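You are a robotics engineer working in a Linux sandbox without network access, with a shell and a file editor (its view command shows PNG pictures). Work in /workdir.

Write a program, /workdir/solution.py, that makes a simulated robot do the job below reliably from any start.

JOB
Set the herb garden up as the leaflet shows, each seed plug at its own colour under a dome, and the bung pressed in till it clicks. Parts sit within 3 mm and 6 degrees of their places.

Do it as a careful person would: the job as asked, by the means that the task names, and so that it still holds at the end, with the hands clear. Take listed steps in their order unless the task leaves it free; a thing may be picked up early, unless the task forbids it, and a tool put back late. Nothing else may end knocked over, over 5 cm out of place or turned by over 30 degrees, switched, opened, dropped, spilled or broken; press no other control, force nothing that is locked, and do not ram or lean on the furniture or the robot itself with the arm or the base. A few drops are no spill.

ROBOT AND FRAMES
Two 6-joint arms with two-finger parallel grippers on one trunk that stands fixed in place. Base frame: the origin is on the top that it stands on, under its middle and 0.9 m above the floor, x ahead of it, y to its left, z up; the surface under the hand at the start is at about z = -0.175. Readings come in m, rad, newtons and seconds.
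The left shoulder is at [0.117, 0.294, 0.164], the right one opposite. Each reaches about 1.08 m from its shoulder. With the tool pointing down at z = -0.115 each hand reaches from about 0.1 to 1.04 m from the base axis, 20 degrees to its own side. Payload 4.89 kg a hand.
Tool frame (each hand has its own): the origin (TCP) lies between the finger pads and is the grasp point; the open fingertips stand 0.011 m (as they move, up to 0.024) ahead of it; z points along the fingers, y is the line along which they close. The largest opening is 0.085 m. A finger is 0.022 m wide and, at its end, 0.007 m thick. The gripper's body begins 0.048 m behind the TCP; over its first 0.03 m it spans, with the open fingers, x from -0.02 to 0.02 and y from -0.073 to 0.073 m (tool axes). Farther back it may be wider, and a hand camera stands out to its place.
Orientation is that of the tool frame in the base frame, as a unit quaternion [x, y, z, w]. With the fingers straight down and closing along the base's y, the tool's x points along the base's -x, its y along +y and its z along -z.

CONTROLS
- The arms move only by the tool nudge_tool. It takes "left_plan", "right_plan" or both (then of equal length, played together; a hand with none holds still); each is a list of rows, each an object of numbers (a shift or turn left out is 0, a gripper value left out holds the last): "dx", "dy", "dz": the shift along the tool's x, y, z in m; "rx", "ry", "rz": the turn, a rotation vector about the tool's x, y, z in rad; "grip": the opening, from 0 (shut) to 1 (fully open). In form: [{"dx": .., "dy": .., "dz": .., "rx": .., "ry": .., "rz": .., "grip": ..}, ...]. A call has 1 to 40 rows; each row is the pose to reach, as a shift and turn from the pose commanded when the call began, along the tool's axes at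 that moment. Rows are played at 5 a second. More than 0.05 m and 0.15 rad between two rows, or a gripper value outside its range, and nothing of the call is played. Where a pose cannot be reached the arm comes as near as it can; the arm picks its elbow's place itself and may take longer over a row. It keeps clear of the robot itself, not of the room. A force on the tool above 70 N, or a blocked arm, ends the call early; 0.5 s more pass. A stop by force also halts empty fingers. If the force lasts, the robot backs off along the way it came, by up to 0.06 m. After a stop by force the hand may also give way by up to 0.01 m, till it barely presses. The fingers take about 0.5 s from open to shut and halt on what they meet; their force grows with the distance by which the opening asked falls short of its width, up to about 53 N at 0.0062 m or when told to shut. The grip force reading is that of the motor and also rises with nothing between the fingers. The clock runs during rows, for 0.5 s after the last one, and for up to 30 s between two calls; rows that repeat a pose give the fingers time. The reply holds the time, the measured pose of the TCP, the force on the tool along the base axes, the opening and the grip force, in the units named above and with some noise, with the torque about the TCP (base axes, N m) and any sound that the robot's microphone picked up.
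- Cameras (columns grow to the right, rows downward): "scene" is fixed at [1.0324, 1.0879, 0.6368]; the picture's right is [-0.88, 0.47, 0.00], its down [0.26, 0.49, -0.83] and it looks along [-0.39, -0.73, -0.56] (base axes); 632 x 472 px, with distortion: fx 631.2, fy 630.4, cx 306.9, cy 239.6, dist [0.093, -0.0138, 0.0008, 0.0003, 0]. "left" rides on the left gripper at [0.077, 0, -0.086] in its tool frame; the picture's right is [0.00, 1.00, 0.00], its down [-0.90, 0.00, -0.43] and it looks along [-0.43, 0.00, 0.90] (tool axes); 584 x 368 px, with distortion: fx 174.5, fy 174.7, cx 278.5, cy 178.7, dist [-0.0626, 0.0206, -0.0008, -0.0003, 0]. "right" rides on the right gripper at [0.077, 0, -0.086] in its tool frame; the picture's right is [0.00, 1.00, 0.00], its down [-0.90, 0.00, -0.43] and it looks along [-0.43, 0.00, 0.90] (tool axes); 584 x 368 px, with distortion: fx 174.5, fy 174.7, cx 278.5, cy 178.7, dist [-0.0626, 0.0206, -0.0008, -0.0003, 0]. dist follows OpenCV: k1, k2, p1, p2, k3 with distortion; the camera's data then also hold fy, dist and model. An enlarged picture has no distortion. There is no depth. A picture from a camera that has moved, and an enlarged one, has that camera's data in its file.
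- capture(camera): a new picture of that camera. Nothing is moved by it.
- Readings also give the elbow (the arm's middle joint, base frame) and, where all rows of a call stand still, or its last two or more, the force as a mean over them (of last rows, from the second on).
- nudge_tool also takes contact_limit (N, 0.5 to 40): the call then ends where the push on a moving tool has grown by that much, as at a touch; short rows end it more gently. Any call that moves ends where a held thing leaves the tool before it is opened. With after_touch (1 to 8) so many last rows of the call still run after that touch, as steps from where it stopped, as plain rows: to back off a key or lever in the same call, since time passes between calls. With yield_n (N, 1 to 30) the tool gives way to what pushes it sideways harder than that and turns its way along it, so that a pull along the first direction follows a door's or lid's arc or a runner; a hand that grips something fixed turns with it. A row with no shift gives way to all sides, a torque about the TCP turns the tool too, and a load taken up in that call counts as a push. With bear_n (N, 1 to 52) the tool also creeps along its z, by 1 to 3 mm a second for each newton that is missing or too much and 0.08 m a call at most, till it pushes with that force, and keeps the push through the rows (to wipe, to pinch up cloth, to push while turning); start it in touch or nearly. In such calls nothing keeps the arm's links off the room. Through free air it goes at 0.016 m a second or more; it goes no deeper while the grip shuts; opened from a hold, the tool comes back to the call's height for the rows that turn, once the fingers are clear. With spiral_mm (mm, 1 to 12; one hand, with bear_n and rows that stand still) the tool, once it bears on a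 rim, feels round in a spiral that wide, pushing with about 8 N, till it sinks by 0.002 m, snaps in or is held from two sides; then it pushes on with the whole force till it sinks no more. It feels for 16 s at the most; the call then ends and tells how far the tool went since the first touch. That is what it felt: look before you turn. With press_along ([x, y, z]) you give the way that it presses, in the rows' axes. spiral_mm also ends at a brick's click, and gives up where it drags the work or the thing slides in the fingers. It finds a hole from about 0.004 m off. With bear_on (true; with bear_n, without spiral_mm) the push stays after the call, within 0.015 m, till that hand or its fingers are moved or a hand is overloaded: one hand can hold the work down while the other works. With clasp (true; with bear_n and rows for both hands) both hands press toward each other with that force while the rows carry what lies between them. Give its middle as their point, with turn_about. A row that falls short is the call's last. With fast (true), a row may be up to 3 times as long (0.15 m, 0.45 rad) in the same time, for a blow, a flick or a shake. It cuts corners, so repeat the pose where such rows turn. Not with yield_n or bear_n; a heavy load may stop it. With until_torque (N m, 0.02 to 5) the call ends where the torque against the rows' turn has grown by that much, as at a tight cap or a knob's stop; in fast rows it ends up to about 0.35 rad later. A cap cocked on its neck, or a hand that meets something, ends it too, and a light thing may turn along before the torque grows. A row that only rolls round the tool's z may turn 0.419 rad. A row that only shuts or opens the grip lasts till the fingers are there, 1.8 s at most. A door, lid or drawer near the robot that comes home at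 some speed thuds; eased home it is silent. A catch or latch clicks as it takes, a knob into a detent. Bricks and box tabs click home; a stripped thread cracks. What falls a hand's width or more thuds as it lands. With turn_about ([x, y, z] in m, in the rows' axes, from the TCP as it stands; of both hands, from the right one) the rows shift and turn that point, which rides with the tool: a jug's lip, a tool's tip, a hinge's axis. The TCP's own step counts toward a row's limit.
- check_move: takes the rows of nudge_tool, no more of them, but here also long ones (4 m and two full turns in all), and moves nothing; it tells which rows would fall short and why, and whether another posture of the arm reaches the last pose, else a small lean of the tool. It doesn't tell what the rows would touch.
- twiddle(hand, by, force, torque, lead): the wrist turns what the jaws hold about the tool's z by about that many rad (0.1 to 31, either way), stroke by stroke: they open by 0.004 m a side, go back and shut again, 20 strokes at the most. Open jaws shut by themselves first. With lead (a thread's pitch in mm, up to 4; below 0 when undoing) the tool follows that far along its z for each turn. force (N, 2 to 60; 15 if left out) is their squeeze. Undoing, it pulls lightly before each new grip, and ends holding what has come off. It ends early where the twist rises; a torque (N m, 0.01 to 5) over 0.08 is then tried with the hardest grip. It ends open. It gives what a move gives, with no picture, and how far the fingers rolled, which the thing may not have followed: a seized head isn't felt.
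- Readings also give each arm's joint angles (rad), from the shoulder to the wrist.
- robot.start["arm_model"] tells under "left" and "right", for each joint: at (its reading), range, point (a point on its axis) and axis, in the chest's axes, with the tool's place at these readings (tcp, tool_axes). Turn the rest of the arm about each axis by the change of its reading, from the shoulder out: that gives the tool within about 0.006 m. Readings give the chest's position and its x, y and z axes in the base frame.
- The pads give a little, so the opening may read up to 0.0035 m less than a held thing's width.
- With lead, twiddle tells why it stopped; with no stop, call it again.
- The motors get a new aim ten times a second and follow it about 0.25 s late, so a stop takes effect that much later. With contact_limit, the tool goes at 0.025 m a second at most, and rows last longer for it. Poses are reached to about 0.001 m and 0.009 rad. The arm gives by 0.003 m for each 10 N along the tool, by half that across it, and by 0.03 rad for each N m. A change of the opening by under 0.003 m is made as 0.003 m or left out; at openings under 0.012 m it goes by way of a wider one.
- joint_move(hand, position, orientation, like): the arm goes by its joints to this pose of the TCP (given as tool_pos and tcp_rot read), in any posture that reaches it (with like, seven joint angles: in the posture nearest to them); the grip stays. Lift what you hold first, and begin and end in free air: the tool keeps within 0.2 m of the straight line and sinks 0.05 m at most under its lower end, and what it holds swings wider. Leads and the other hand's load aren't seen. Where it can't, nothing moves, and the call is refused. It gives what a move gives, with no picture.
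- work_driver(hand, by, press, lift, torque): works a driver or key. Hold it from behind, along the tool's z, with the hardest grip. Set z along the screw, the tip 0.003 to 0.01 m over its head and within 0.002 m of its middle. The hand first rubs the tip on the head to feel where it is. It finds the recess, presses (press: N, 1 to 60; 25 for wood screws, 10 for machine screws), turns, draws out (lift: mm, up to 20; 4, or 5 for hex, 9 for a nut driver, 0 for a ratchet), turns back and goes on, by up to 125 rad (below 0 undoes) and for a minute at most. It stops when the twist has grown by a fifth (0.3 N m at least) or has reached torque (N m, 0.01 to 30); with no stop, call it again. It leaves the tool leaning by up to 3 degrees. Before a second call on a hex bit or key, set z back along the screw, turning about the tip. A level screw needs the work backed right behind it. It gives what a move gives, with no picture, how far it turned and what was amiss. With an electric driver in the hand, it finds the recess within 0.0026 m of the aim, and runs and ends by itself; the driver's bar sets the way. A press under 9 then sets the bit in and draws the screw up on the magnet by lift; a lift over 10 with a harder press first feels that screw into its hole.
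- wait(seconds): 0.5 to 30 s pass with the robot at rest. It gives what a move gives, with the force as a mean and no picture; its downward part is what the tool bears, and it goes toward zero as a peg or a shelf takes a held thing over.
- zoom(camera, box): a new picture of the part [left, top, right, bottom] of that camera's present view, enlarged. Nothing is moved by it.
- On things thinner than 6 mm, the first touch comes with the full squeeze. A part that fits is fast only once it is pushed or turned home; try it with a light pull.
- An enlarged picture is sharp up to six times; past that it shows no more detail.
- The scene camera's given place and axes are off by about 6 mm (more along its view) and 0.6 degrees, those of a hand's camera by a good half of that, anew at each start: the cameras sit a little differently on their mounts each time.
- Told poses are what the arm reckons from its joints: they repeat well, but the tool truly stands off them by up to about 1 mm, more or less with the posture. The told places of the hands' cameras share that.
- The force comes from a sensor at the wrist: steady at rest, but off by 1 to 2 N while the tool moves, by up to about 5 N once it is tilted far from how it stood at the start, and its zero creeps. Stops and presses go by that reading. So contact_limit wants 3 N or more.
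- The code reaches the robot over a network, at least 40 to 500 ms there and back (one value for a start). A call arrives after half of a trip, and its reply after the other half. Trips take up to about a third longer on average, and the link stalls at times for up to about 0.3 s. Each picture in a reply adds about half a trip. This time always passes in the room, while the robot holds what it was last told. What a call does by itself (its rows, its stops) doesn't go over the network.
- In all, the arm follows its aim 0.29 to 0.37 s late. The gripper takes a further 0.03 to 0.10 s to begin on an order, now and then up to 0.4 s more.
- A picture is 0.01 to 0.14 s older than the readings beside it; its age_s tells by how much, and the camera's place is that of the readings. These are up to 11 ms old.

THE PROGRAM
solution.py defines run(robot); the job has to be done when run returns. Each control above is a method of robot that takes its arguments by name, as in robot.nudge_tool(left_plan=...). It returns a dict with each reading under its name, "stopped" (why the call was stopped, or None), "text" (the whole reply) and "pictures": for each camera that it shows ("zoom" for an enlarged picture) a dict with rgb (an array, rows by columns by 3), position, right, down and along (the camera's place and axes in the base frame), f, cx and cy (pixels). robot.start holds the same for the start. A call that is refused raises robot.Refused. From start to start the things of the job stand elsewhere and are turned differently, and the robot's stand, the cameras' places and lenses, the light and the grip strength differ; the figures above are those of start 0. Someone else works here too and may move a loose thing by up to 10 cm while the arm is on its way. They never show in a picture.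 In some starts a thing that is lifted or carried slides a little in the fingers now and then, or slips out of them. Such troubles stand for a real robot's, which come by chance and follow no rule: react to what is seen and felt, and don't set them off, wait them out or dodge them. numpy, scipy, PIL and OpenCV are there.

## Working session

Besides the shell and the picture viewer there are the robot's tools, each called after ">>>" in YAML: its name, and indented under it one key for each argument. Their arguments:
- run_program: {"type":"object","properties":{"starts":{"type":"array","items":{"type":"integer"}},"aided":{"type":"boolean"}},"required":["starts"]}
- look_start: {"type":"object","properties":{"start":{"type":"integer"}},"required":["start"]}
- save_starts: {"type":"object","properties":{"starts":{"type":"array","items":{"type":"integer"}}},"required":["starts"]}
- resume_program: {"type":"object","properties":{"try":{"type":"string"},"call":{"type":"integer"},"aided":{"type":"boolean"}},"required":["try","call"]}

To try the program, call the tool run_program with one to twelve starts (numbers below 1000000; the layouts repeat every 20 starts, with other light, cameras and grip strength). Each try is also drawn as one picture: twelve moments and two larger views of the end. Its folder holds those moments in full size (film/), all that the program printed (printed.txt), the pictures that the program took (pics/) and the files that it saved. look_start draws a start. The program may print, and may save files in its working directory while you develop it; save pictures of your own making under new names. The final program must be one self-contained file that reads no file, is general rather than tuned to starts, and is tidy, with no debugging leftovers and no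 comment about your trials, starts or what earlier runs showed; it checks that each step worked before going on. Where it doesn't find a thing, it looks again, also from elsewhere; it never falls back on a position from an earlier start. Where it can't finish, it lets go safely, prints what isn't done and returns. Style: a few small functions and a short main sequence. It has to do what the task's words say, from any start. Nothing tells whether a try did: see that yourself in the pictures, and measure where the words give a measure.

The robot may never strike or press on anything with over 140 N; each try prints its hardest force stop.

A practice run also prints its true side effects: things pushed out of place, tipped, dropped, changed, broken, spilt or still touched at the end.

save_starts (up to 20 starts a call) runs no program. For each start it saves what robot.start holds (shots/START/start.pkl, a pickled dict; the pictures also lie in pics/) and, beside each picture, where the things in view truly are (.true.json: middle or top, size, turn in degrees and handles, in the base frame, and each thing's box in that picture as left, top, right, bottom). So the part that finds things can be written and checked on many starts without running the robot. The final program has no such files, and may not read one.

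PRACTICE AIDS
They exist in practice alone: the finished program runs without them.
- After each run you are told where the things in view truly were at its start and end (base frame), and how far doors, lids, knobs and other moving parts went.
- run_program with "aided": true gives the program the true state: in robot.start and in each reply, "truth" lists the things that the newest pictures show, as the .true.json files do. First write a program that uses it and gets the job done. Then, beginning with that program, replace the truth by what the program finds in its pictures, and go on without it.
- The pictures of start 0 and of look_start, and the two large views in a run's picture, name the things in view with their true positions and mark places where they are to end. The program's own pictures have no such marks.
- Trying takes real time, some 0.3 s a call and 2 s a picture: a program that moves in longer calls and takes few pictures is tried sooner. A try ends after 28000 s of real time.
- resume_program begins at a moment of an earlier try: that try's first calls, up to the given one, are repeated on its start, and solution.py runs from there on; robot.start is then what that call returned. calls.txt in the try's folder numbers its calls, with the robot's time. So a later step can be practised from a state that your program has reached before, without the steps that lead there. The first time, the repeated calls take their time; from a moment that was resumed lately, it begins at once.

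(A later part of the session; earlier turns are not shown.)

View /workdir/runs/036_start5217/film.png

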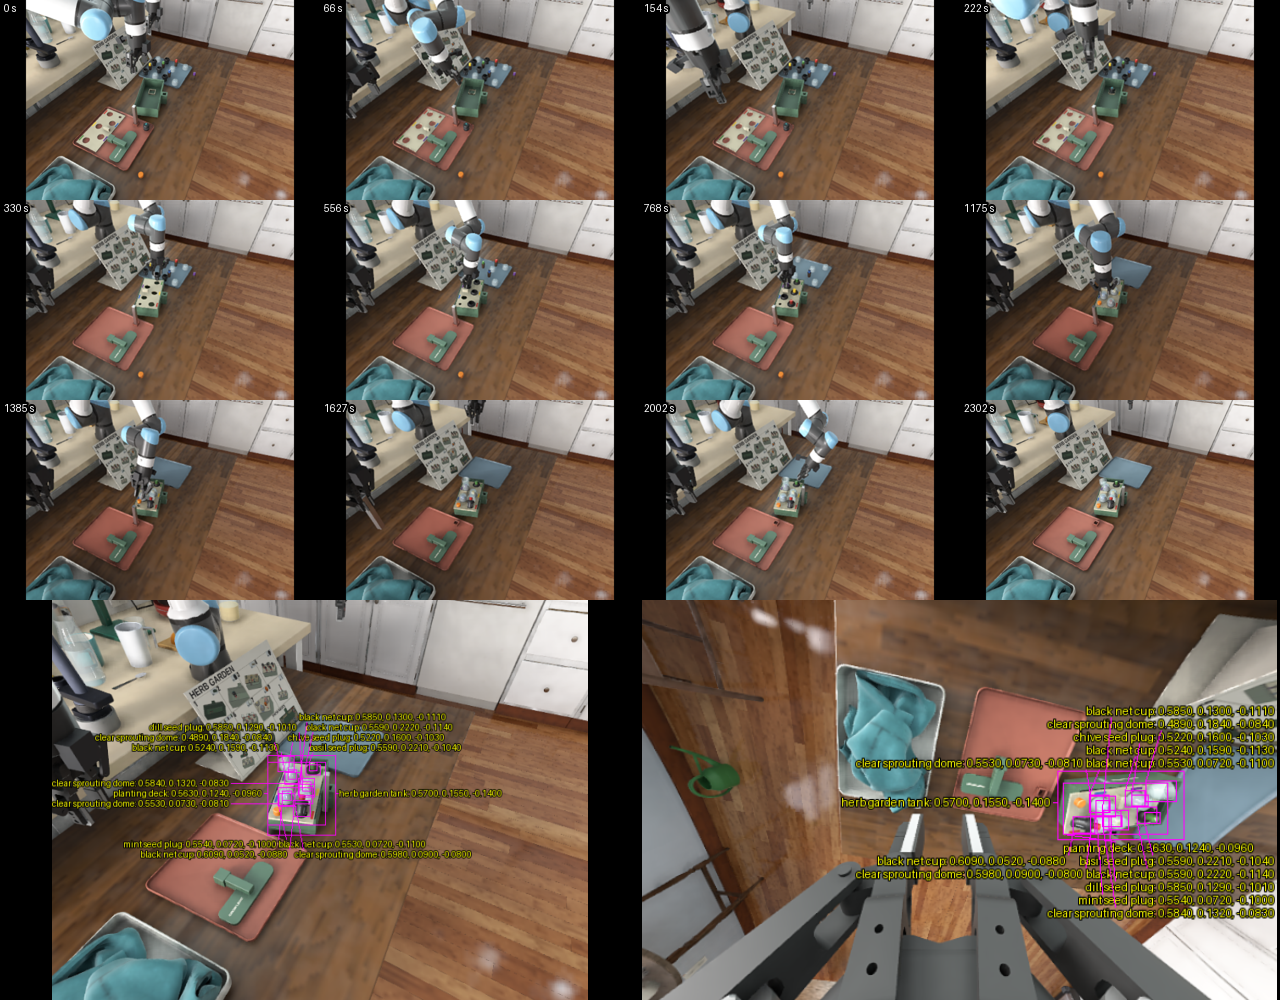

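```bash
cd /workdir && ls && sed -n '/== bung/,/== post/p' runs/036_start5217/dev.txt | cut -c1-260
```

```text
armtest.py
b2.py
b3.py
bm.py
build.sh
bv.py
c1.py
cal1.pkl
ch.py
dev.py
dry.py
dv.py
e1.py
e2.py
e3.py
ed.py
exp.py
explore_base.py
fake.py
fin.py
fin1.py
geo.py
inject.py
m1.py
m2.py
m3.py
m4.py
m5.py
m6.py
m7.py
mont.py
o0.txt
o1.txt
pics
runs
short.py
shots
sm.py
sol.py
sol_old.py
solution.py
src
src_bak_022
src_bak_025
src_bak_031
start0
surveys.pkl
t1.py
t10.py
t11.py
t12.py
t13.py
t14.py
t15.py
t16.py
t17.py
t18.py
t19.py
t2.py
t20.py
t21.py
t22.py
t23.py
t24.py
t25.py
t26.py
t27.py
t28.py
t29.py
t3.py
t30.py
t31.py
t32.py
t33.py
t34.py
t35.py
t36.py
t37.py
t38.py
t39.py
t4.py
t5.py
t6.py
t7.py
t8.py
t9.py
v
== bung (100, -38, 0) cpu 257 call 454
  plan cost 0.35 right (729.9 -262.1 -171.8) y0 t0.0 tool [729.9 -262.1 -134.6] y-0 l0 of 1 
  fit inspect bung [74] (733.4 -261.9 -172.5) y0 t0.0 s0.81 moved [3.5 0.2 -0.7] [0.0 0.0 0.0] 
  #463 t1067 right contact_limit=4 [733.4 -262.3 -134.6] F [0.3 -0.6 1.6] open 31.2 0.0  
  #464 t1069 right  [733.4 -262.3 -134.6] F [0.0 -0.2 1.2] open 21.5 56.0  
  #467 t1078 right contact_limit=6 [549.5 42.8 -42.6] F [0.2 -0.4 0.5] open 21.5 55.2  
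  hold bung [75] (548.7 43.9 -83.6) y107 t0.7 s0.61 moved [-0.3 0.3 -2.0] [-0.0 -0.6 0.0]
  fit track deck [75] (554.9 151.7 -112.3) y-72 t0.0 s0.34/0.45 moved [-1.0 1.7 0.0] [0.0 0.0 0.3] 
  hold bung [76] (548.7 45.5 -81.9) y107 t0.2 s0.61 moved [-0.1 0.5 -0.5] [-0.1 -0.0 0.0]
  fit track deck [76] (554.8 151.9 -112.3) y-72 t0.0 s0.38/0.51 moved [-0.1 0.2 0.0] [0.0 0.0 -0.0] 
  #472 t1084 right contact_limit=8 [548.9 45.0 -61.7] F [-0.1 -0.6 0.6] open 21.5 56.0  
  #476 t1089 right contact_limit=5 [549.7 45.1 -66.6] F [-0.3 -0.5 1.1] open 21.5 56.3 touch 
  #477 t1090 right  [549.5 45.0 -66.6] F [0.6 0.3 4.8] open 21.5 56.2  
  #478 t1092 right  [549.7 45.1 -66.7] F [-3.4 -2.5 12.7] open 21.5 55.5  
  #479 t1093 right  [549.7 45.0 -66.7] F [-3.4 -2.7 18.9] open 21.5 56.1  
  #480 t1094 right  [549.8 45.0 -66.7] F [-5.1 -4.3 25.8] open 21.5 55.7  
  #481 t1095 right  [549.8 44.9 -66.7] F [-4.8 -4.1 31.8] open 21.5 55.9  
  #482 t1096 right  [549.9 44.0 -67.2] F [-3.4 -6.9 37.4] open 21.5 56.2  
  #483 t1097 right  [550.5 42.7 -68.4] F [-2.6 -14.1 45.4] open 21.5 55.8  
  #484 t1098 right  [550.4 42.7 -68.5] F [-1.7 -16.8 51.7] open 21.5 56.3  
  #485 t1100 right  [549.1 41.7 -70.4] F [7.7 -10.6 13.0] open 21.5 55.5  
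  #486 t1101 right  [548.4 42.8 -70.3] F [4.5 -11.9 5.9] open 21.5 56.3  
  #487 t1102 right  [548.4 42.6 -70.4] F [-0.6 -0.2 0.9] open 31.2 0.1  
  #491 t1110 right  [548.0 45.0 -65.7] F [-0.4 -0.4 2.8] open 11.5 0.5  
  fit recheck post [77, 78] (574.4 -44.9 -171.8) y-0 t0.0 s0.67 moved [0.7 0.2 -0.8] [0.0 0.0 3.9] 
  SEEK 2 bung [77, 78] [548.5 42.2 -100.1] t6 0.52 | [548.5 42.3 -100.2] t6 0.45
    CLOSE 3 bung [79, 80] [548.7 42.3 -99.3] t4 0.55 | [548.8 42.8 -99.2] t7 0.51
  plan cost 0.48 left (548.1 42.9 -110.5) y103 t4.4 tool [550.1 40.8 -73.4] y-62 l4 of 1 
  fit inspect bung [81] (548.0 42.1 -110.9) y103 t4.4 s0.76 moved [-0.1 -0.7 -0.4] [-0.0 0.0 -0.0] 
  #509 t1185 left contact_limit=4 [549.1 40.2 -73.9] F [-0.9 -0.3 0.2] open 31.2 0.0  
  #510 t1187 left  [549.3 40.3 -73.8] F [-0.9 0.2 0.3] open 22.0 56.2  
  #512 t1193 left contact_limit=6 [548.5 45.2 -44.2] F [-0.9 -1.3 -0.3] open 22.0 56.0  
  hold bung [82] (548.1 44.9 -81.9) y92 t0.7 s0.63 moved [-0.1 0.1 -0.2] [0.1 -0.8 0.0]
  fit track deck [82] (554.9 146.4 -112.3) y-72 t0.0 s0.17/0.25 moved [0.1 -5.5 0.0] [0.0 0.0 0.4] 
  #516 t1202 left  [491.2 332.5 225.8] F [-0.4 -0.3 0.4] open 22.0 55.8  
  fit regard deck [83] (559.5 130.7 -112.3) y-73 t0.0 s0.55 moved [-0.8 0.8 0.0] [0.0 0.0 0.0] 
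  #524 t1229 left contact_limit=6 [552.8 24.8 -43.8] F [-0.6 0.1 0.5] open 22.0 55.5  
  hold bung [84] (552.8 24.1 -82.0) y92 t0.5 s0.58 moved [-0.1 0.2 -0.7] [0.2 -0.7 0.0]
  fit track deck [84] (560.8 127.0 -112.3) y-72 t0.0 s0.51/0.71 moved [1.3 -3.7 0.0] [0.0 0.0 0.5] 
  hold bung [85] (555.2 19.7 -80.4) y92 t0.8 s0.58 moved [0.3 -0.3 0.7] [-0.2 0.7 0.0]
  fit track deck [85] (560.9 126.9 -112.3) y-72 t0.0 s0.38/0.52 moved [0.1 -0.1 0.0] [0.0 0.0 0.0] 
  #529 t1235 left contact_limit=8 [555.1 21.2 -61.5] F [-0.3 0.1 1.4] open 22.0 55.1 touch 
  eased bung False off [0.2 0.1 13.4]
  fit regard deck [86] (560.2 128.0 -112.3) y-73 t0.0 s0.50 moved [-0.7 1.1 0.0] [0.0 0.0 -0.6] 
  fit regard deck [86] (559.7 130.7 -112.3) y-73 t0.0 s0.63 moved [-0.2 0.4 0.0] [0.0 0.0 0.0] 
  #540 t1272 left contact_limit=6 [552.4 24.5 -43.9] F [-1.0 -0.4 0.8] open 22.0 55.7  
  hold bung [87] (553.9 23.8 -81.8) y92 t0.2 s0.60 moved [0.0 -0.0 -0.7] [-0.1 -0.1 0.0]
  fit track deck [87] (560.9 126.3 -112.3) y-73 t0.0 s0.37/0.52 moved [1.2 -4.4 0.0] [0.0 0.0 -0.1] 
  hold bung [88] (553.6 20.2 -80.9) y92 t0.6 s0.61 moved [0.2 0.1 -0.2] [0.1 -0.5 -0.0]
  fit track deck [88] (561.4 127.0 -112.3) y-73 t0.0 s0.43/0.59 moved [0.6 0.7 0.0] [0.0 0.0 0.1] 
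  #545 t1279 left contact_limit=8 [554.5 21.4 -61.6] F [-1.1 0.0 1.0] open 22.0 54.9 touch 
  eased bung False off [0.4 -0.2 12.5]
  #548 t1286 left contact_limit=4 [549.3 40.1 -62.2] F [-1.1 0.1 1.3] open 22.0 55.2 touch 
  #549 t1287 left  [549.2 40.1 -62.3] F [-1.1 0.1 1.0] open 31.2 0.0  
  fit recheck post [89, 90] (574.1 -45.0 -173.3) y-0 t0.0 s0.63 moved [-0.3 -0.1 -1.4] [0.0 0.0 0.0] 
  SEEK 4 bung [89, 90] [547.3 44.6 -86.8] t177 0.50 | [547.3 44.3 -89.3] t3 0.50
    CLOSE 5 bung [91, 92] [547.7 44.2 -89.3] t3 0.60 | [547.7 44.2 -89.3] t3 0.60
  plan cost 0.96 left (547.9 43.7 -100.4) y51 t2.8 tool [549.6 59.5 -66.2] y81 l48 of 1 REST [492.3 359.4 -135.4] y-0 l46
  fit inspect bung [93] (546.4 43.3 -101.6) y51 t2.8 s0.67 moved [-1.5 -0.4 -1.2] [0.0 0.0 -0.0] 
  #567 t1361 left contact_limit=4 [548.4 58.9 -55.8] F [0.8 0.0 0.3] open 31.2 0.1 touch 
  plan cost 0.99 left (546.4 43.3 -101.6) y51 t2.8 tool [547.4 55.4 -64.1] y-99 l-34 of 1 REST [477.8 369.9 -132.3] y-90 l-32
  fit inspect bung [94] (547.0 42.2 -102.7) y51 t2.8 s0.69 moved [0.6 -1.1 -1.1] [0.0 0.0 -0.0] 
  #577 t1394 left contact_limit=4 [548.2 53.6 -65.7] F [0.0 -0.4 0.6] open 31.2 0.0  
  #578 t1396 left  [548.3 53.7 -65.8] F [0.1 -0.3 0.5] open 22.0 55.3  
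  #581 t1407 left contact_limit=4 [478.4 369.5 -136.3] F [0.4 0.3 1.3] open 22.0 55.2 touch 
  #582 t1408 left  [478.3 369.4 -136.4] F [0.4 0.2 0.9] open 31.2 0.1  
  SEEK 6 bung [95, 96] [477.6 360.7 -158.7] t2 0.73 | [478.0 360.8 -159.9] t1 0.72
    CLOSE 7 bung [97, 98] [478.5 361.6 -160.2] t0 0.65 | [478.5 361.6 -160.3] t0 0.65
  plan cost 0.02 left (478.4 361.6 -171.3) y0 t0.3 tool [478.6 361.6 -134.2] y15 l0 of 1 
  fit inspect bung [99] (478.0 361.1 -170.8) y0 t0.3 s0.78 moved [-0.4 -0.5 0.5] [0.0 0.0 0.0] 
  #600 t1477 left contact_limit=4 [478.1 361.6 -133.4] F [-0.1 0.3 1.2] open 31.2 0.0  
  #601 t1479 left  [478.0 361.6 -133.4] F [-0.1 0.4 1.3] open 22.0 55.5  
  #604 t1488 left contact_limit=6 [554.7 20.4 -43.4] F [-0.9 0.1 1.0] open 22.0 55.3  
  hold bung [100] (555.0 19.9 -82.4) y-88 t1.0 s0.53 moved [-0.0 -0.4 -0.1] [0.1 -0.7 -0.0]
  fit track deck [100] (561.0 127.1 -112.3) y-72 t0.0 s0.46/0.63 moved [-0.4 0.1 0.0] [0.0 0.0 0.8] 
  #607 t1492 left contact_limit=8 [555.6 20.1 -61.3] F [-0.3 0.7 1.6] open 22.0 55.8 touch 
  eased bung False off [-0.2 -0.1 13.4]
  fit regard deck [101] (561.2 126.8 -112.3) y-73 t0.0 s0.54 moved [0.2 -0.3 0.0] [0.0 0.0 -0.6] 
  fit regard deck [101] (560.2 129.5 -112.3) y-73 t0.0 s0.63 moved [-0.8 1.3 0.0] [0.0 0.0 -0.2] 
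  #618 t1529 left contact_limit=6 [553.5 22.3 -42.8] F [-0.5 -0.2 0.9] open 21.5 57.0  
  hold bung [102] (553.6 22.5 -82.9) y-88 t0.2 s0.57 moved [0.2 -0.1 -1.2] [0.0 -0.2 -0.0]
  fit track deck [102] (562.0 126.2 -112.3) y-72 t0.0 s0.52/0.75 moved [1.8 -3.3 0.0] [0.0 0.0 0.3] 
  hold bung [103] (556.4 18.4 -81.3) y-87 t1.6 s0.57 moved [0.1 -0.6 -0.1] [0.3 -1.5 -0.0]
  fit track deck [103] (561.7 126.4 -112.3) y-72 t0.0 s0.50/0.68 moved [-0.3 0.2 0.0] [0.0 0.0 0.0] 
  #623 t1535 left contact_limit=8 [555.8 19.0 -61.4] F [-1.0 -0.7 6.5] open 21.5 56.3  
  #627 t1540 left contact_limit=5 [556.1 19.6 -61.1] F [-0.7 -1.1 2.0] open 21.5 56.6 touch 
  #628 t1542 left  [556.1 19.6 -61.1] F [-1.9 0.2 5.9] open 21.5 56.2  
  #629 t1543 left  [556.1 19.8 -61.1] F [-2.6 -0.7 12.4] open 21.5 56.6  
  #630 t1544 left  [556.2 19.8 -61.1] F [-4.6 0.6 20.0] open 21.5 56.8  
  #631 t1545 left  [556.3 19.7 -61.2] F [-4.6 2.9 27.0] open 21.5 57.0  
  #632 t1546 left  [556.2 19.7 -61.2] F [-3.8 2.9 32.8] open 21.5 56.3  
  #633 t1547 left  [556.1 20.5 -61.8] F [-5.2 4.2 40.9] open 21.5 57.0  
  #634 t1548 left  [555.9 21.1 -63.1] F [-6.3 8.7 46.1] open 21.5 56.1  
  #635 t1549 left  [556.0 19.4 -69.4] F [-0.9 0.4 36.8] open 21.5 56.6  !! {'heard': 'snap'}
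  #636 t1550 left  [554.4 20.4 -69.5] F [2.2 -2.6 13.1] open 21.5 56.7  
  #637 t1552 left  [554.7 20.3 -69.5] F [-2.6 0.8 8.2] open 21.5 57.1  
  eased bung True off [-1.1 1.1 3.9]
  #638 t1553 left  [554.7 20.3 -69.6] F [-0.7 0.3 0.7] open 31.2 0.1  
  fit track deck [104] (561.7 124.5 -112.3) y-73 t0.0 s0.40/0.54 moved [0.0 -1.9 0.0] [0.0 0.0 -0.4] 
  fit sits_right bung [104] (554.8 19.9 -111.0) y-73 t2.0 s0.78 moved [-0.5 2.1 1.3] [-0.7 -1.9 0.0] 
  fit sits_right bung [104] (554.8 19.9 -112.3) y-73 t0.0 s0.76 moved [0.0 0.0 0.0] [0.0 0.0 0.0] 
  sits bung True in tank (97.5 -35.9 62.0) y-0 t0.0
== post (0, 83, 45) cpu 443 call 641
```

```bash
cd /workdir && cat src/e_main.py
```

```text
# ---------------------------------------------------------------- grasps

# where the fingertips go on an upright part (y, z), its width there, and the opening that grips it
GRASPS = {'pump': (0, 19, 32, 27), 'deck': (-29, 9, 12, 5), 'cup': (0, 34, 36, 30.5), 'dome': (0, 5, 44, 39),
          'bung': (0, 13, 22, 13), 'post': (0, 100, 16, 9), 'lamp': (0, 5, 30, 21),
          **{seed: (0, 42, 17, 12.5) for seed in SEEDS}}
# the same for one that has toppled (z, width, opening)
WAISTS = {'pump': (18, 32, 27), 'cup': (31.5, 44, 38), 'dome': (10, 44, 39), 'bung': (13, 22, 15), 'post': (112, 16, 9),
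          **{seed: (33, 24.5, 18.5) for seed in SEEDS}}
LEANS = (-.8, -.55, 0, .55, .8, 1.05)
HOVER = 25 * MM
TAMPED = ('post', 'lamp')   # square parts, which may stick part of the way in
TAPERED = ('cup', *SEEDS)   # parts that centre themselves once they are nearly in


@dataclass
class Grasp:
    """The tool's frame in the part's, the part's width and the opening that grips it."""
    tool: np.ndarray
    width: float
    shut: float
    cost: float
    seats: bool     # whether the part can be put in its place when held so

    @property
    def open(self):
        return self.width + 9 * MM

    def is_made(self, opening):
        return max(self.shut + 1.2 * MM, self.width - 5.5 * MM) < opening < self.width + 3 * MM


@dataclass(eq=False)
class Place:
    """Where a part belongs: its offset from its host, and how far it slides in (mm)."""
    kind: str
    host: 'Place'
    offset: tuple
    depth: float
    thing: Thing = None

    def poses(self):
        """The poses in which the part sits right."""
        seat = self.host.thing.pose @ frame(np.array(self.offset) * MM)
        count = SHAPES[self.kind].turns or 24
        return [seat @ spin(2 * PI * k / count) for k in range(count)]

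    def nearest(self, pose):
        """The right pose that is least turned from this one."""
        seat = min(self.poses(), key=lambda seat: skew(seat, pose))
        return seat if SHAPES[self.kind].turns else seat @ spin(turn_of(inverse(seat) @ pose)[2])


@dataclass
class Plan:
    """A way to pick a thing up. With a rest, the tool pose for that, the thing is first put down the right way up."""
    cost: float
    arm: Arm
    thing: Thing
    grasp: Grasp
    rest: np.ndarray = None

    @property
    def tool(self):
        return self.thing.pose @ self.grasp.tool


def upright_grasps(thing):
    """Grasps from above the part's top. Steeply leant ones only serve to draw a round part out of a tight corner."""
    y, z, width, shut = np.array(GRASPS[thing.kind]) * MM
    count = {0: 24, 1: 2, 4: 4}[thing.shape.turns]
    for lean, turn in product((0, .17, -.17, .35, -.35, .55, -.55, .8, -.8), range(count)):
        tool = pointing((0, y, z + (4 + 11 * min(abs(lean), .35)) * MM), PI / 2 + 2 * PI * turn / count, lean)
        yield Grasp(tool @ frame((0, 0, 4 * MM - finger_reach(width))), width, shut, abs(lean) + thing.tilt / 2,
                    abs(lean) < .4 or thing.shape.turns > 0)


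def waist_grasps(thing):
    """Grasps across a toppled part, with the fingers closing along a level line."""
    z, width, shut = np.array(WAISTS[thing.kind]) * MM
    waist, axis = carry(thing.pose, z * UP), thing.pose[:3, 2]
    room = waist[2] - thing.points()[:, 2].min() - 2 * MM
    for turn, lean in product(np.arange(0, 2 * PI, PI if abs(axis[2]) < .97 else PI / 6), LEANS):
        beyond = min((room - 11 * MM * abs(np.sin(lean))) / np.cos(lean), 7 * MM)
        tool = pointing(waist, np.arctan2(axis[1], axis[0]) + turn, lean) @ frame((0, 0, beyond - finger_reach(width)))
        yield Grasp(inverse(thing.pose) @ tool, width, shut, .6, thing.kind == 'post')


def end_grasps(thing):
    """Grasps on both ends of a part that lies too close to something to be taken by its waist."""
    length, axis = 2 * thing.shape.middle[2], thing.pose[:3, 2]
    for turn, lean in product((PI / 2, -PI / 2), (0, .3, -.3)):
        tips = pointing(thing.middle, np.arctan2(axis[1], axis[0]) + turn, lean)
        tool = tips @ frame((0, 0, 5 * MM - finger_reach(length)))
        yield Grasp(inverse(thing.pose) @ tool, length, length - 6 * MM, .8, False)


def grasps(thing):
    if thing.tilt < .8:
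        yield from upright_grasps(thing)
    if thing.tilt > .3 and thing.kind in WAISTS:
        yield from waist_grasps(thing)
    if abs(thing.tilt - PI / 2) < .35 and not thing.shape.turns:
        yield from end_grasps(thing)


def overlook(tool, height):
    """A pose above and beside the tool's, leant but little, from which the camera sees past the fingers."""
    ahead = np.interp(lean_of(tool), (.35, .8), (.025, .11))
    place = tool[:3, 3] + carry(spin(heading(tool)), (ahead, .02, height))
    return pointing(place, heading(tool), np.clip(lean_of(tool), -.35, .35))


def pick_height(bench, thing, tool):
    return max(bench.level + .1, thing.points()[:, 2].max() + .045) + .024 - tool[2, 3]


def way_cost(bench, arm, tool, height, grasp, ignore=None):
    """The cost of going down to a pose with the fingers just open, and of looking at it from above."""
    if tool[2, 2] > -.45:
        return 9
    poses = [tool, raised(tool, height / 3), raised(tool, height * 2 / 3), overlook(tool, height)]
    costs = [bench.cost(arm, pose, grasp.open, ignore=ignore) for pose in poses]
    return max(costs) if max(costs[2:]) < 1 else 9


def pick_cost(bench, plan):
    return way_cost(bench, plan.arm, plan.tool, pick_height(bench, plan.thing, plan.tool), plan.grasp, plan.thing)


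def best_seat(bench, arm, place, hold, grasp):
    """The cost and tool pose of the easiest way to seat a part that is held so."""
    return min(((way_cost(bench, arm, tool, place.depth * MM + 2 * HOVER, grasp, place.host.thing), tool)
                for tool in (seat @ inverse(hold) for seat in place.poses())), key=lambda way: way[0])


def retake_cost(bench, arm, part, opening, ignore):
    """The cost of taking a part again: from above, or, if it lies, leaning over its top so as to stand it up."""
    yaw, lean = np.arctan2(part.pose[1, 2], part.pose[0, 2]), .8 * (part.tilt > .8)
    return min(bench.cost(arm, pointing(part.middle + .02 * UP, yaw + turn, lean * side), opening, .02, ignore)
               for turn, side in ((0, 1), (PI, -1)))


def best_rest(bench, plan):
    """The cost and tool pose of the best way to put a toppled part down: upright, or else at least lying free."""
    thing, arm, lean = plan.thing, plan.arm, lean_of(plan.tool)
    axis = (spin(-heading(plan.tool)) @ thing.pose)[:3, 2]
    leans = {tilt: lean + wrap(tilt - np.arctan2(axis[0], axis[2])) for tilt in (0, PI / 2, -PI / 2)}
    if abs(axis[1]) > .7:
        leans = {PI / 2: 0}
    ways = [(9, None)]
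    for tilt in [tilt for tilt in leans if LEANS[0] - .05 < leans[tilt] < LEANS[-1] + .05]:
        for spot, yaw in product(bench.free_spots(thing), np.arange(8) * PI / 4):
            tool = pointing((0, 0, 0), yaw, leans[tilt])
            part = Thing(thing.kind, tool @ inverse(plan.grasp.tool))
            tool[:3, 3] = spot - (*part.middle[:2], part.points()[:, 2].min())
            cost = way_cost(bench, arm, tool, .09, plan.grasp, thing) + .1 * gap(tool, plan.tool)
            part.pose = tool @ inverse(plan.grasp.tool)
            cost += .8 * bool(tilt) + min(retake_cost(bench, arm, part, plan.grasp.open, thing), 1 if tilt else .4)
            ways.append((cost + .3 * abs(tool[1, 3] - arm.base[1]), tool))
    return min(ways, key=lambda way: way[0])


def best_plan(bench, things, place, failed):
    """The arm, thing and grasp that serve best both to pick the part and to put it down again, if there are any."""
    plans = [Plan(0, arm, thing, grasp) for thing in things for arm in bench.arms for grasp in grasps(thing)]
    for plan in plans:
        plan.cost = (bench.cost(plan.arm, plan.tool, plan.grasp.open, ignore=plan.thing) + plan.grasp.cost
                     + .3 * abs(plan.tool[1, 3] - plan.arm.base[1]) + 2 * max(.55 - plan.thing.score, 0)
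                     + sum(.9 * np.exp(-3 * np.linalg.norm((plan.tool - tool)[:3] * (1, 1, 1, 50))) for tool in failed))
    best, endings = Plan(6, None, None, None), {}
    for plan in sorted(plans, key=lambda plan: plan.cost):
        if plan.cost + .03 > best.cost:
            break
        way = plan.arm, plan.thing, *plan.grasp.tool[0 if plan.thing.shape.turns else 2:].round(3).flat
        if way not in endings:      # it is the same for all turns about a round part's axis
            endings[way] = ((best_seat(bench, plan.arm, place, inverse(plan.grasp.tool), plan.grasp)[0], None)
                            if plan.grasp.seats else best_rest(bench, plan))
        cost, plan.rest = endings[way]
        plan.cost += max(pick_cost(bench, plan) - .06, 0) + max(cost - .06, 0)
        best = min(best, plan, key=lambda plan: plan.cost)
    return best if best.arm else None


# ---------------------------------------------------------------- picking and placing

def inspect(bench, arm, thing):
    """Measures the thing and notes its neighbours. If it has gone or may have toppled, looks for it and says so."""
    last, centre, upright = copy(thing), thing.middle, thing.tilt < .3
    view = arm.look(np.vstack([thing.points(), around(centre, .07)]))
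    bench.loose.remove(thing)
    fit(thing, [view.plain()], (8, 4, 2, 1, .6), LOOSE if upright else LYING, bench.built)
    bench.scan(view, SMALL, centre, .11)
    rivals = [other.score for other in bench.loose if other.kind != thing.kind and other.overlaps(thing)]
    if thing.score < (.42 if upright else .3) or judge(thing, [view], bench.built) < max(rivals, default=0):
        bench.scan(arm.look(), [thing.kind], centre, .25)
        if not any(other.kind == thing.kind and np.linalg.norm(other.middle - centre) < .15 for other in bench.loose):
            bench.miss(last)
        return False
    bench.loose = [other for other in bench.loose if not other.overlaps(thing)]
    if thing.sought or thing.kind == 'dome' or thing.score > .6:
        bench.loose.append(thing)
        return True
    thing.sought = True
    if not bench.seek(thing):
        bench.loose.append(thing)
    return False


def pick(bench, plan):
    """Carries out the plan if the thing is where it was expected. Tells whether the hand holds it."""
    arm, thing, grasp = plan.arm, plan.thing, plan.grasp
    aimed, expected, height = plan.tool, pick_cost(bench, plan), pick_height(bench, thing, plan.tool)
    if not bench.travel(arm, overlook(aimed, height), grasp.open) or not inspect(bench, arm, thing):
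        return False
    if gap(plan.tool, aimed) > 12 * MM or pick_cost(bench, plan) > max(expected + .2, .5):
        return False
    above, outlook = raised(plan.tool, height), arm.pose
    if arm.move(above) and gap(arm.pose, above) < 3 * MM:
        arm.settle(raised(above, -30 * MM))
        if not arm.feel(plan.tool, 4, 4 * MM) or gap(arm.pose, plan.tool) < 2.5 * MM:
            arm.grip(grasp.shut)
            if grasp.is_made(arm.opening) and not arm.overloaded:
                bench.take(thing)
                arm.held, arm.grasp, arm.origin, arm.hold = thing, grasp, arm.pose, inverse(arm.pose) @ thing.pose
                arm.hold[1, 3] = inverse(grasp.tool)[1, 3]
                return True
            arm.grip(grasp.open)
            bench.miss(thing)
        arm.move(above)
    arm.move(outlook)
    return False


def let_go(arm):
    """Opens the fingers and draws the hand up clear of the part."""
    part, arm.held, tool = arm.held, None, arm.pose
    part.pose = tool @ arm.hold
    arm.grip(arm.grasp.open)
    height = part.points()[:, 2].max() + .07 - tool[2, 3]
    arm.follow(between(tool, raised(tool, height), .015) + [raised(tool, height)])
    arm.move(overlook(tool, height))
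    return part


def put_down(bench, arm, rest):
    """Sets the held part down by touch: at the rest, or where it is if the way there is barred."""
    bench.travel(arm, raised(rest, .03))
    foot = Thing(arm.held.kind, arm.pose @ arm.hold).points()[:, 2].min()
    arm.feel(raised(arm.pose, bench.level - .01 - foot), 4)
    return let_go(arm)


def fetch(bench, place):
    """Picks a part for the place, standing it up first if need be, and returns the arm that holds it."""
    failed = []
    for _ in range(16):
        things = bench.candidates(place.kind)
        if not things:
            raise Stuck(f'no {place.kind} was found')
        astray = [thing for thing in things if bench.is_on_garden(thing)]
        plan = best_plan(bench, astray or things, place, failed)
        if plan is None:
            for thing in astray or things:
                bench.miss(thing)
        elif not pick(bench, plan):
            failed.append(plan.tool)
        elif plan.rest is None:
            return plan.arm
        else:
            bench.seek(put_down(bench, plan.arm, plan.rest))
    raise Stuck(f'the {place.kind} could not be picked up')


def measure_hold(arm, view):
    """Measures the held part, which may have slid or tipped in the fingers. The best of several searches counts."""
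    pads, expected = arm.pose @ frame((0, 0, .015)), arm.pose @ arm.hold
    tips, widths = (0,), [(2,), (4, 2), (8, 4, 2)]
    if arm.held.shape.turns:
        tips, widths = (0, -.07, .07, -.14, .14, -.21, .21), widths[:2]
    fits = [fit(Thing(arm.held.kind, pads @ frame(turn=(0, tip, 0)) @ inverse(pads) @ expected), [view.plain()],
                (*coarse, 1, .6, .4), IN_HAND, pivot=pads) for tip, coarse in product(tips, widths)]
    best = max(fits, key=lambda part: part.score - skew(expected, part.pose) / 2)
    if best.score > .3:
        arm.hold = inverse(arm.pose) @ best.pose
    arm.held.pose, arm.held.score = arm.pose @ arm.hold, best.score


def measure(bench, arm, place, tool):
    """Measures the held part and its place. Returns the tool pose that seats it, and whether the garden was seen."""
    part, host = arm.held, place.host.thing
    mouth = raised(place.nearest(tool @ arm.hold), place.depth * MM)[:3, 3]
    view = arm.look(np.vstack([carry(arm.pose @ arm.hold, part.shape.rims[:, :3]), around(mouth, .045)]))
    measure_hold(arm, view)
    seen = bench.track(view, [part])
    if seen and host.kind in ('cup', 'post'):
        lean = .02 * (host.kind == 'post')
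        others = [thing for thing in bench.built + [part] if thing is not host]
        again = fit(Thing(host.kind, host.pose), [view], (2, 1, .6), (MM, MM, 0, lean, lean, .01, 0, 0), others)
        host.pose = again.pose if again.score > .3 else host.pose
    return place.nearest(tool @ arm.hold) @ inverse(arm.hold), seen


def press_home(bench, arm, place, tool):
    """Presses the bung till it clicks. A new grip, a quarter turn round, sets straight one that has gone askew."""
    home = place.nearest(tool @ arm.hold)
    across = min((home @ spin(turn) @ inverse(arm.hold) for turn in (PI / 2, -PI / 2)),
                 key=lambda pose: bench.cost(arm, pose, arm.grasp.open, ignore=place.host.thing))
    arm.press()
    for pose in (across, tool, across):
        if arm.clicked:
            return
        part, arm.held = arm.held, None
        arm.grip(arm.grasp.open)
        arm.settle(raised(pose, 5 * MM))
        arm.held = part
        arm.grip(arm.grasp.shut)
        arm.press()
    if not arm.clicked:
        let_go(arm)
        raise Stuck('the bung would not click')


def ease_in(bench, arm, place, tool):
    """Lowers the part by touch, feeling round for the mouth if it lands on the rim. Tells whether it went in."""
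    def is_within(height):
        return arm.pose[2, 3] < tool[2, 3] + height * MM

    arm.clicked = False
    above, below = raised(tool, (place.depth + 4) * MM), raised(tool, -8 * MM)
    if arm.feel(above, 8, 5 * MM):
        return False
    arm.settle(above)
    if not arm.feel(below, 5):
        return False
    if place.kind == 'bung':
        press_home(bench, arm, place, tool)
        return True
    enough = 11 if place.kind in TAMPED else 5 if place.kind in TAPERED else 2.5
    if not is_within(2.5):
        arm.feel(below, 15 if place.kind in TAMPED else 10, MM)
    if not is_within(enough):
        arm.wiggle()
    return is_within(enough)


def approach(bench, arm, hover):
    """Carries the held part over its place. Below the garden's top it goes by touch, as the garden may have moved."""
    top = max(thing.points()[:, 2].max() for thing in bench.built)
    foot = Thing(arm.held.kind, hover @ arm.hold).points()[:, 2].min()
    return (bench.travel(arm, raised(hover, max(top + .015 - foot, 0)))
            and not arm.feel(hover, 6, 4 * MM) and arm.move(hover))


def seat(bench, arm, place):
    """Carries the held part to its place and puts it in. Tells whether that worked."""
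    height = place.depth * MM + HOVER
    for attempt in range(3):
        if attempt:
            bench.regard()
        cost, tool = best_seat(bench, arm, place, arm.hold, arm.grasp)
        if cost > 6 or not approach(bench, arm, raised(tool, height)):
            continue
        for _ in range(3):
            aimed, (tool, seen) = tool, measure(bench, arm, place, tool)
            if gap(tool, aimed) < 2.5 * MM and skew(tool, aimed) < .03:
                break
            arm.move(raised(tool, height))
        if attempt and arm.held.score < .3:
            break
        if attempt or (seen and arm.held.score > .3):
            if ease_in(bench, arm, place, tool):
                return True
            arm.move(raised(tool, height))
    return False


def tamp(bench, arm, place):
    """Presses a part home with the shut fingers."""
    top = carry(place.poses()[0], (SHAPES[place.kind].rims[:, 2].max() + finger_reach(0)) * UP)
    turn = min(np.arange(-2, 3) * PI / 4,
               key=lambda turn: bench.cost(arm, pointing(top, heading(arm.pose) + turn), 0) + abs(turn) / 10)
    tool = pointing(top, heading(arm.pose) + turn)
    if bench.travel(arm, raised(tool, .035), 0):
        arm.feel(raised(tool, -8 * MM), 18, 3 * MM)
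        arm.move(raised(tool, .035))
        arm.move(overlook(tool, .05), .04)


def sits_right(bench, views, place, part):
    """Whether the pictures show the part in its place."""
    for view in views:
        bench.track(view, [part])
    views = [view.plain() for view in views]
    part.pose = right = place.poses()[0]
    fit(part, views, (5, 2.5, 1, .6), PLACED, bench.built)
    error = inverse(right) @ part.pose
    if (part.score < (.27 if part.kind == 'lamp' else .4) or abs(error[2, 3]) > 3 * MM
            or gap(right, part.pose) > 6 * MM or skew(right, part.pose) > .1):
        return False
    part.pose = frame((*error[:2, 3] @ right[:2, :2].T, 0)) @ right
    fit(part, views, (1.5, 1, .6), SEATED, bench.built)
    if part.kind == 'deck':
        bench.shift(part.pose @ inverse(right))
    return True


def sits_right_from_two_sides(bench, place, part):
    bench.built.append(part)
    views = bench.stereo(part.middle, .18 + part.shape.span, part.shape.span + .04)
    bench.built.remove(part)
    return bool(views) and sits_right(bench, views, place, part)


def finish(bench, arm, place):
    """Lets go of a part that has gone in and checks it. Tells whether it sits right; if not, it is looked for."""
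    part = let_go(arm)
    if part.kind in TAMPED:
        tamp(bench, arm, place)
    view = arm.look(np.vstack([part.points(), around(part.middle, .05)]))
    if sits_right(bench, [view], place, part) or sits_right_from_two_sides(bench, place, part):
        place.thing = part
        bench.built.append(part)
        return True
    bench.seek(part)
    return False


def mend(bench, place):
    """Makes sure that a part is still in its place, and puts it back if it is not."""
    bench.built.remove(place.thing)
    if sits_right_from_two_sides(bench, place, place.thing):
        bench.built.append(place.thing)
    else:
        bench.seek(place.thing)
        assemble(bench, place)


def assemble(bench, place):
    """Fetches a part, seats it and checks it. One that falls or sits badly is looked for and taken again."""
    for attempt in range(6):
        if attempt and place.kind == 'lamp':
            mend(bench, place.host)
        try:
            arm = fetch(bench, place)
            if not seat(bench, arm, place):
                bench.seek(put_down(bench, arm, arm.origin))
            elif finish(bench, arm, place):
                return
        except Slipped as slip:
            any(map(bench.seek, slip.args))
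    raise Stuck(f'the {place.kind} does not sit right')


def colours_of(view, deck):
    """The seed colour that is marked beside each hole."""
    hues = [np.angle(np.mean(np.exp(1j * np.radians(view.sample(view.hsv[..., 0], carry(
        deck.pose, [((x + k) * MM, y * MM, 6 * MM) for k in range(-10, 11, 2)]))[0])))) for x, y in MARKS]
    return max(permutations(SEEDS), key=lambda seeds: sum(np.cos(hue - np.radians(COLOURS[seed][0]))
                                                          for hue, seed in zip(hues, seeds)))


def steps(bench):
    """The places in the leaflet's order."""
    tank = Place('tank', None, (0, 0, 0), 0, bench.survey())
    yield Place('pump', tank, (*CRADLE, 12), 10)
    bench.regard()
    yield (deck := Place('deck', tank, (0, 0, 62), 8))
    seeds = colours_of(bench.regard(), deck.thing)
    cups = [Place('cup', deck, (*hole, -24), 30) for hole in HOLES]
    yield from cups
    for cup, seed in zip(cups, seeds):
        yield Place(seed, cup, (0, 0, 3), 39)
    for cup in cups:
        yield Place('dome', cup, (0, 0, 32.5), 26)
    yield Place('bung', deck, (*BUNG_HOLE, 0), 6)
    yield (post := Place('post', tank, (*SOCKET, 45), 25))
    yield Place('lamp', post, (0, 0, 125), 20)


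def park(bench):
    """Sets down whatever is still held and takes both hands away."""
    for arm in bench.arms:
        if arm.held:
            with suppress(Slipped):
                put_down(bench, arm, arm.origin)
    bench.withdraw()


def run(robot):
    bench = Bench(robot)
    try:
        for place in steps(bench):
            assemble(bench, place)
    except (Stuck, robot.Refused) as reason:
        left = Counter(KIT) - Counter(thing.kind for thing in bench.built)
        print(f'Stopped: {reason}. Not done:', ', '.join(f'{count} x {kind}' for kind, count in left.items()))
    park(bench)
```

```bash
cd /workdir && cat src/c_arm.py
```

```text
# ---------------------------------------------------------------- arms

DOWN = np.diag([-1., 1, -1, 1])
WIDEST = .0852
GIVE = np.array([.15, .15, .3]) * MM     # of a hand that points down, for each newton


def pointing(place, yaw, lean=0):
    """A tool frame that points down, leant about the line along which the fingers close."""
    return frame(place, (0, 0, yaw)) @ frame(turn=(0, lean, 0)) @ DOWN


def heading(pose):
    return np.arctan2(-pose[0, 1], pose[1, 1])


def lean_of(pose):
    return np.arctan2(pose[2, 0], -pose[2, 2])


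def between(start, end, step, angle=.13):
    """Poses along the straight way from start (left out) to end."""
    change = inverse(start) @ end
    turn = turn_of(change)
    count = int(max(np.linalg.norm(change[:3, 3]) / step, np.linalg.norm(turn) / angle)) + 1
    return [start @ frame(change[:3, 3] * k / count, turn * k / count) for k in range(1, count + 1)]


def row(change):
    return dict(zip(('dx', 'dy', 'dz', 'rx', 'ry', 'rz'), np.r_[change[:3, 3], turn_of(change)].tolist()))


def gripper_balls(opening):
    """Balls (x, y, z, radius) that cover the gripper and its camera, in the tool frame."""
    half, tip = opening / MM / 2, finger_reach(opening) / MM
    finger = [(half, tip), (half + 7, tip), (half + 13, tip - 7), (half + 13, tip - 18), (half + 13, tip - 29),
              (half + 13, tip - 40), (half + 22, tip - 43), (half + 31, tip - 47)]
    balls = [(x, side * y, z, 0) for x in (-11, 0, 11) for side in (-1, 1) for y, z in finger]
    balls += [(0, side * y, z, 20) for side in (-1, 1) for y, z in ((half + 14, tip - 62), (50, -70), (50, -92))]
    balls += [(0, 0, -70, 22), (0, 0, -115, 42), (-40, 0, -110, 28), (55, 0, -108, 30), (82, 0, -104, 32)]
    return np.array(balls) * MM


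class Arm:
    """One arm. Both share the dictionary of newest readings."""

    def __init__(self, robot, name, readings):
        self.robot, self.name, self.readings = robot, name, readings
        self.side = 1 if name == 'left' else -1
        self.base = np.add(robot.start['chest position'], robot.start['arm_model'][name]['point'][0])
        self.correction, self.cast = np.zeros(6), np.ones(3)
        self.lens = View(robot.start['pictures'][name], self.pose, self.opening, np.zeros(6), self.cast)
        self.mount = inverse(self.pose) @ self.lens.told
        self.rests = []                 # poses out of the other arm's way, each with its balls
        self.held = self.hold = None    # the thing in the fingers and its frame in the tool's
        self.grasp = self.origin = None
        self.clicked = False

    @property
    def pose(self):
        result = frame(self.readings[self.name + '_tool_pos'])
        result[:3, :3] = Rotation.from_quat(self.readings[self.name + '_tcp_rot']).as_matrix()
        return result

    @property
    def opening(self):
        return self.readings[self.name + '_opening']

    @property
    def force(self):
        return np.array(self.readings[self.name + '_wrist_force'])

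    @property
    def overloaded(self):
        """Whether too great a force stopped the last move."""
        return 'passed its limit' in (self.readings['stopped'] or '')

    def balls(self, tool, opening):
        """Balls that cover the arm with the tool at this pose, and the wrist's roll; None out of reach."""
        wrist = tool[:3, 3] - .242 * tool[:3, 2]
        span = wrist - self.base
        if np.hypot(*span[:2]) < .25:
            return None
        swing = np.arctan2(span[1], span[0]) + self.side * np.arcsin(.1333 / np.hypot(*span[:2]))
        out = np.array([np.cos(swing), np.sin(swing), 0])
        inward = self.side * np.cross(out, UP)
        link = self.side * np.cross(inward, tool[:3, 2])
        link /= np.linalg.norm(link)
        knuckle = wrist - .1 * link
        reach = complex((knuckle - self.base) @ out, knuckle[2] - self.base[2])
        roll = np.arctan2(link @ tool[:3, 1], -link @ tool[:3, 0])
        if not .2 < abs(reach) < .8 or abs(roll) > 2.9:
            return None
        rise = np.angle(reach) + np.arccos((abs(reach) ** 2 + .425 ** 2 - .392 ** 2) / (2 * .425 * abs(reach)))
        elbow = self.base + .425 * (np.cos(rise) * out + np.sin(rise) * UP)
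        limbs = [(wrist, tool[:3, 3] - .15 * tool[:3, 2], .05), (knuckle + .015 * inward, wrist, .058),
                 (knuckle - .15 * inward, knuckle, .058), (elbow, knuckle - .127 * inward, .058),
                 (self.base + .138 * inward, elbow + .138 * inward, .072), (self.base, self.base + .14 * inward, .075)]
        hand = gripper_balls(opening)
        return np.vstack([np.c_[carry(tool, hand[:, :3]), hand[:, 3]]]
                         + [np.c_[np.linspace(a, b, 6), np.full(6, r)] for a, b, r in limbs]), roll

    def sweep(self, start, end):
        """Poses along an arc round the arm's base, with the wrist rolling within its range."""
        def polar(pose):
            place = complex(*(pose[:2, 3] - self.base[:2]))
            swing = np.angle(place) + self.side * np.arcsin(min(.1333 / abs(place), 1))
            return np.r_[np.angle(place), abs(place), pose[2, 3], swing + wrap(heading(pose) - swing),
                         turn_of(spin(-heading(pose)) @ pose @ DOWN)]
        a, b = polar(start), polar(end)
        change = abs(b - a)
        count = int(max((change[0] * max(a[1], b[1]) + change[1] + change[2]) / .04, change[3:].sum() / .135)) + 1
        return [frame((self.base[0] + r * np.cos(az), self.base[1] + r * np.sin(az), z), (0, 0, yaw))
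                @ frame(turn=tilt) @ DOWN for az, r, z, yaw, *tilt in np.linspace(a, b, count + 1)[1:]]

    def nudge(self, rows, **options):
        before = self.pose
        reply = self.robot.nudge_tool(**{self.name + '_plan': rows}, **options)
        self.readings.update(reply)
        self.clicked |= any(sound in reply.get('heard', '') for sound in ('snap', 'click'))
        if self.held and not self.grasp.is_made(self.opening):
            kind, self.held = self.held.kind, None
            raise Slipped(Thing(kind, self.pose @ self.hold), Thing(kind, before @ self.hold))
        return reply

    def follow(self, poses, opening=None, **options):
        """Plays the poses and tells whether it got through them."""
        size = 38 if options else 20
        for first in range(0, len(poses), size):
            part = between(self.pose, poses[first], .045, .145) + poses[first + 1:first + size]
            rows = [row(inverse(self.pose) @ pose) for pose in part]
            if opening is not None:
                rows[0]['grip'] = float(np.clip(opening / WIDEST, 0, 1))
            if self.nudge(rows, **options)['stopped'] or gap(self.pose, part[-1]) > 15 * MM:
                return False
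        return True

    def move(self, goal, opening=None):
        return self.follow(between(self.pose, goal, .03) + [goal] * 2, opening)

    def settle(self, goal):
        """Moves to the goal and takes out what is left of the error."""
        for _ in range(3):
            if not self.move(goal) or (gap(self.pose, goal) < .3 * MM and skew(self.pose, goal) < .004):
                break

    def feel(self, goal, force, step=2 * MM):
        """Goes slowly to the goal and tells whether it met something on the way."""
        return not self.follow(between(self.pose, goal, step), contact_limit=force)

    def grip(self, opening):
        self.nudge([{'grip': float(np.clip(opening / WIDEST, 0, 1))}] * 2)

    def wiggle(self):
        """Feels round for the mouth of the hole on whose rim the held part stands."""
        self.nudge([{}] * 2, bear_n=10, spiral_mm=3, press_along=(-self.pose[2, :3]).tolist())

    def press(self):
        """Presses down ever harder until there is a click, and keeps the tool from wandering under the load."""
        spot, zero = self.pose[:3, 3], self.force

        def push(newtons):
            shift = GIVE * (self.force - zero - newtons * UP) + (spot - self.pose[:3, 3]) * (1, 1, 0)
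            self.nudge([row(frame(shift @ self.pose[:3, :3]))] * 2)

        for newtons in range(7, 57, 7):
            if not self.clicked:
                push(newtons)
        push(0)
        push(0)

    def look(self, points=None):
        """A picture of the hand's camera, enlarged round the points if any are given."""
        if points is None:
            picture = self.robot.capture(camera=self.name)['pictures'][self.name]
        else:
            self.lens.told = self.pose @ self.mount
            size, pixels = self.lens.size, np.clip(self.lens.project(points), 0, self.lens.size)
            half = size * np.clip(((np.ptp(pixels, axis=0) + 12) / size).max(), 1 / 6, 1) / 2
            middle = np.clip((pixels.min(0) + pixels.max(0)) / 2, half, size - half)
            box = np.rint(np.r_[middle - half, middle + half]).astype(int).tolist()
            picture = self.robot.zoom(camera=self.name, box=box)['pictures']['zoom']
        return View(picture, self.pose, self.opening, self.correction, self.cast)

    def look_round(self, pose):
        """Pictures in three directions from about this pose."""
        for yaw in (0, -1.4, 1.4):
            self.move(pose @ spin(yaw))
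            yield self.look()

    def viewpoint(self, target, distance, yaw, lean=0):
        """The tool pose from which the camera sees the target clear of the fingers."""
        tool = pointing((0, 0, 0), yaw, lean)
        return frame(target - carry(tool @ self.mount, distance * np.array([0, -.34, .94]))) @ tool
```

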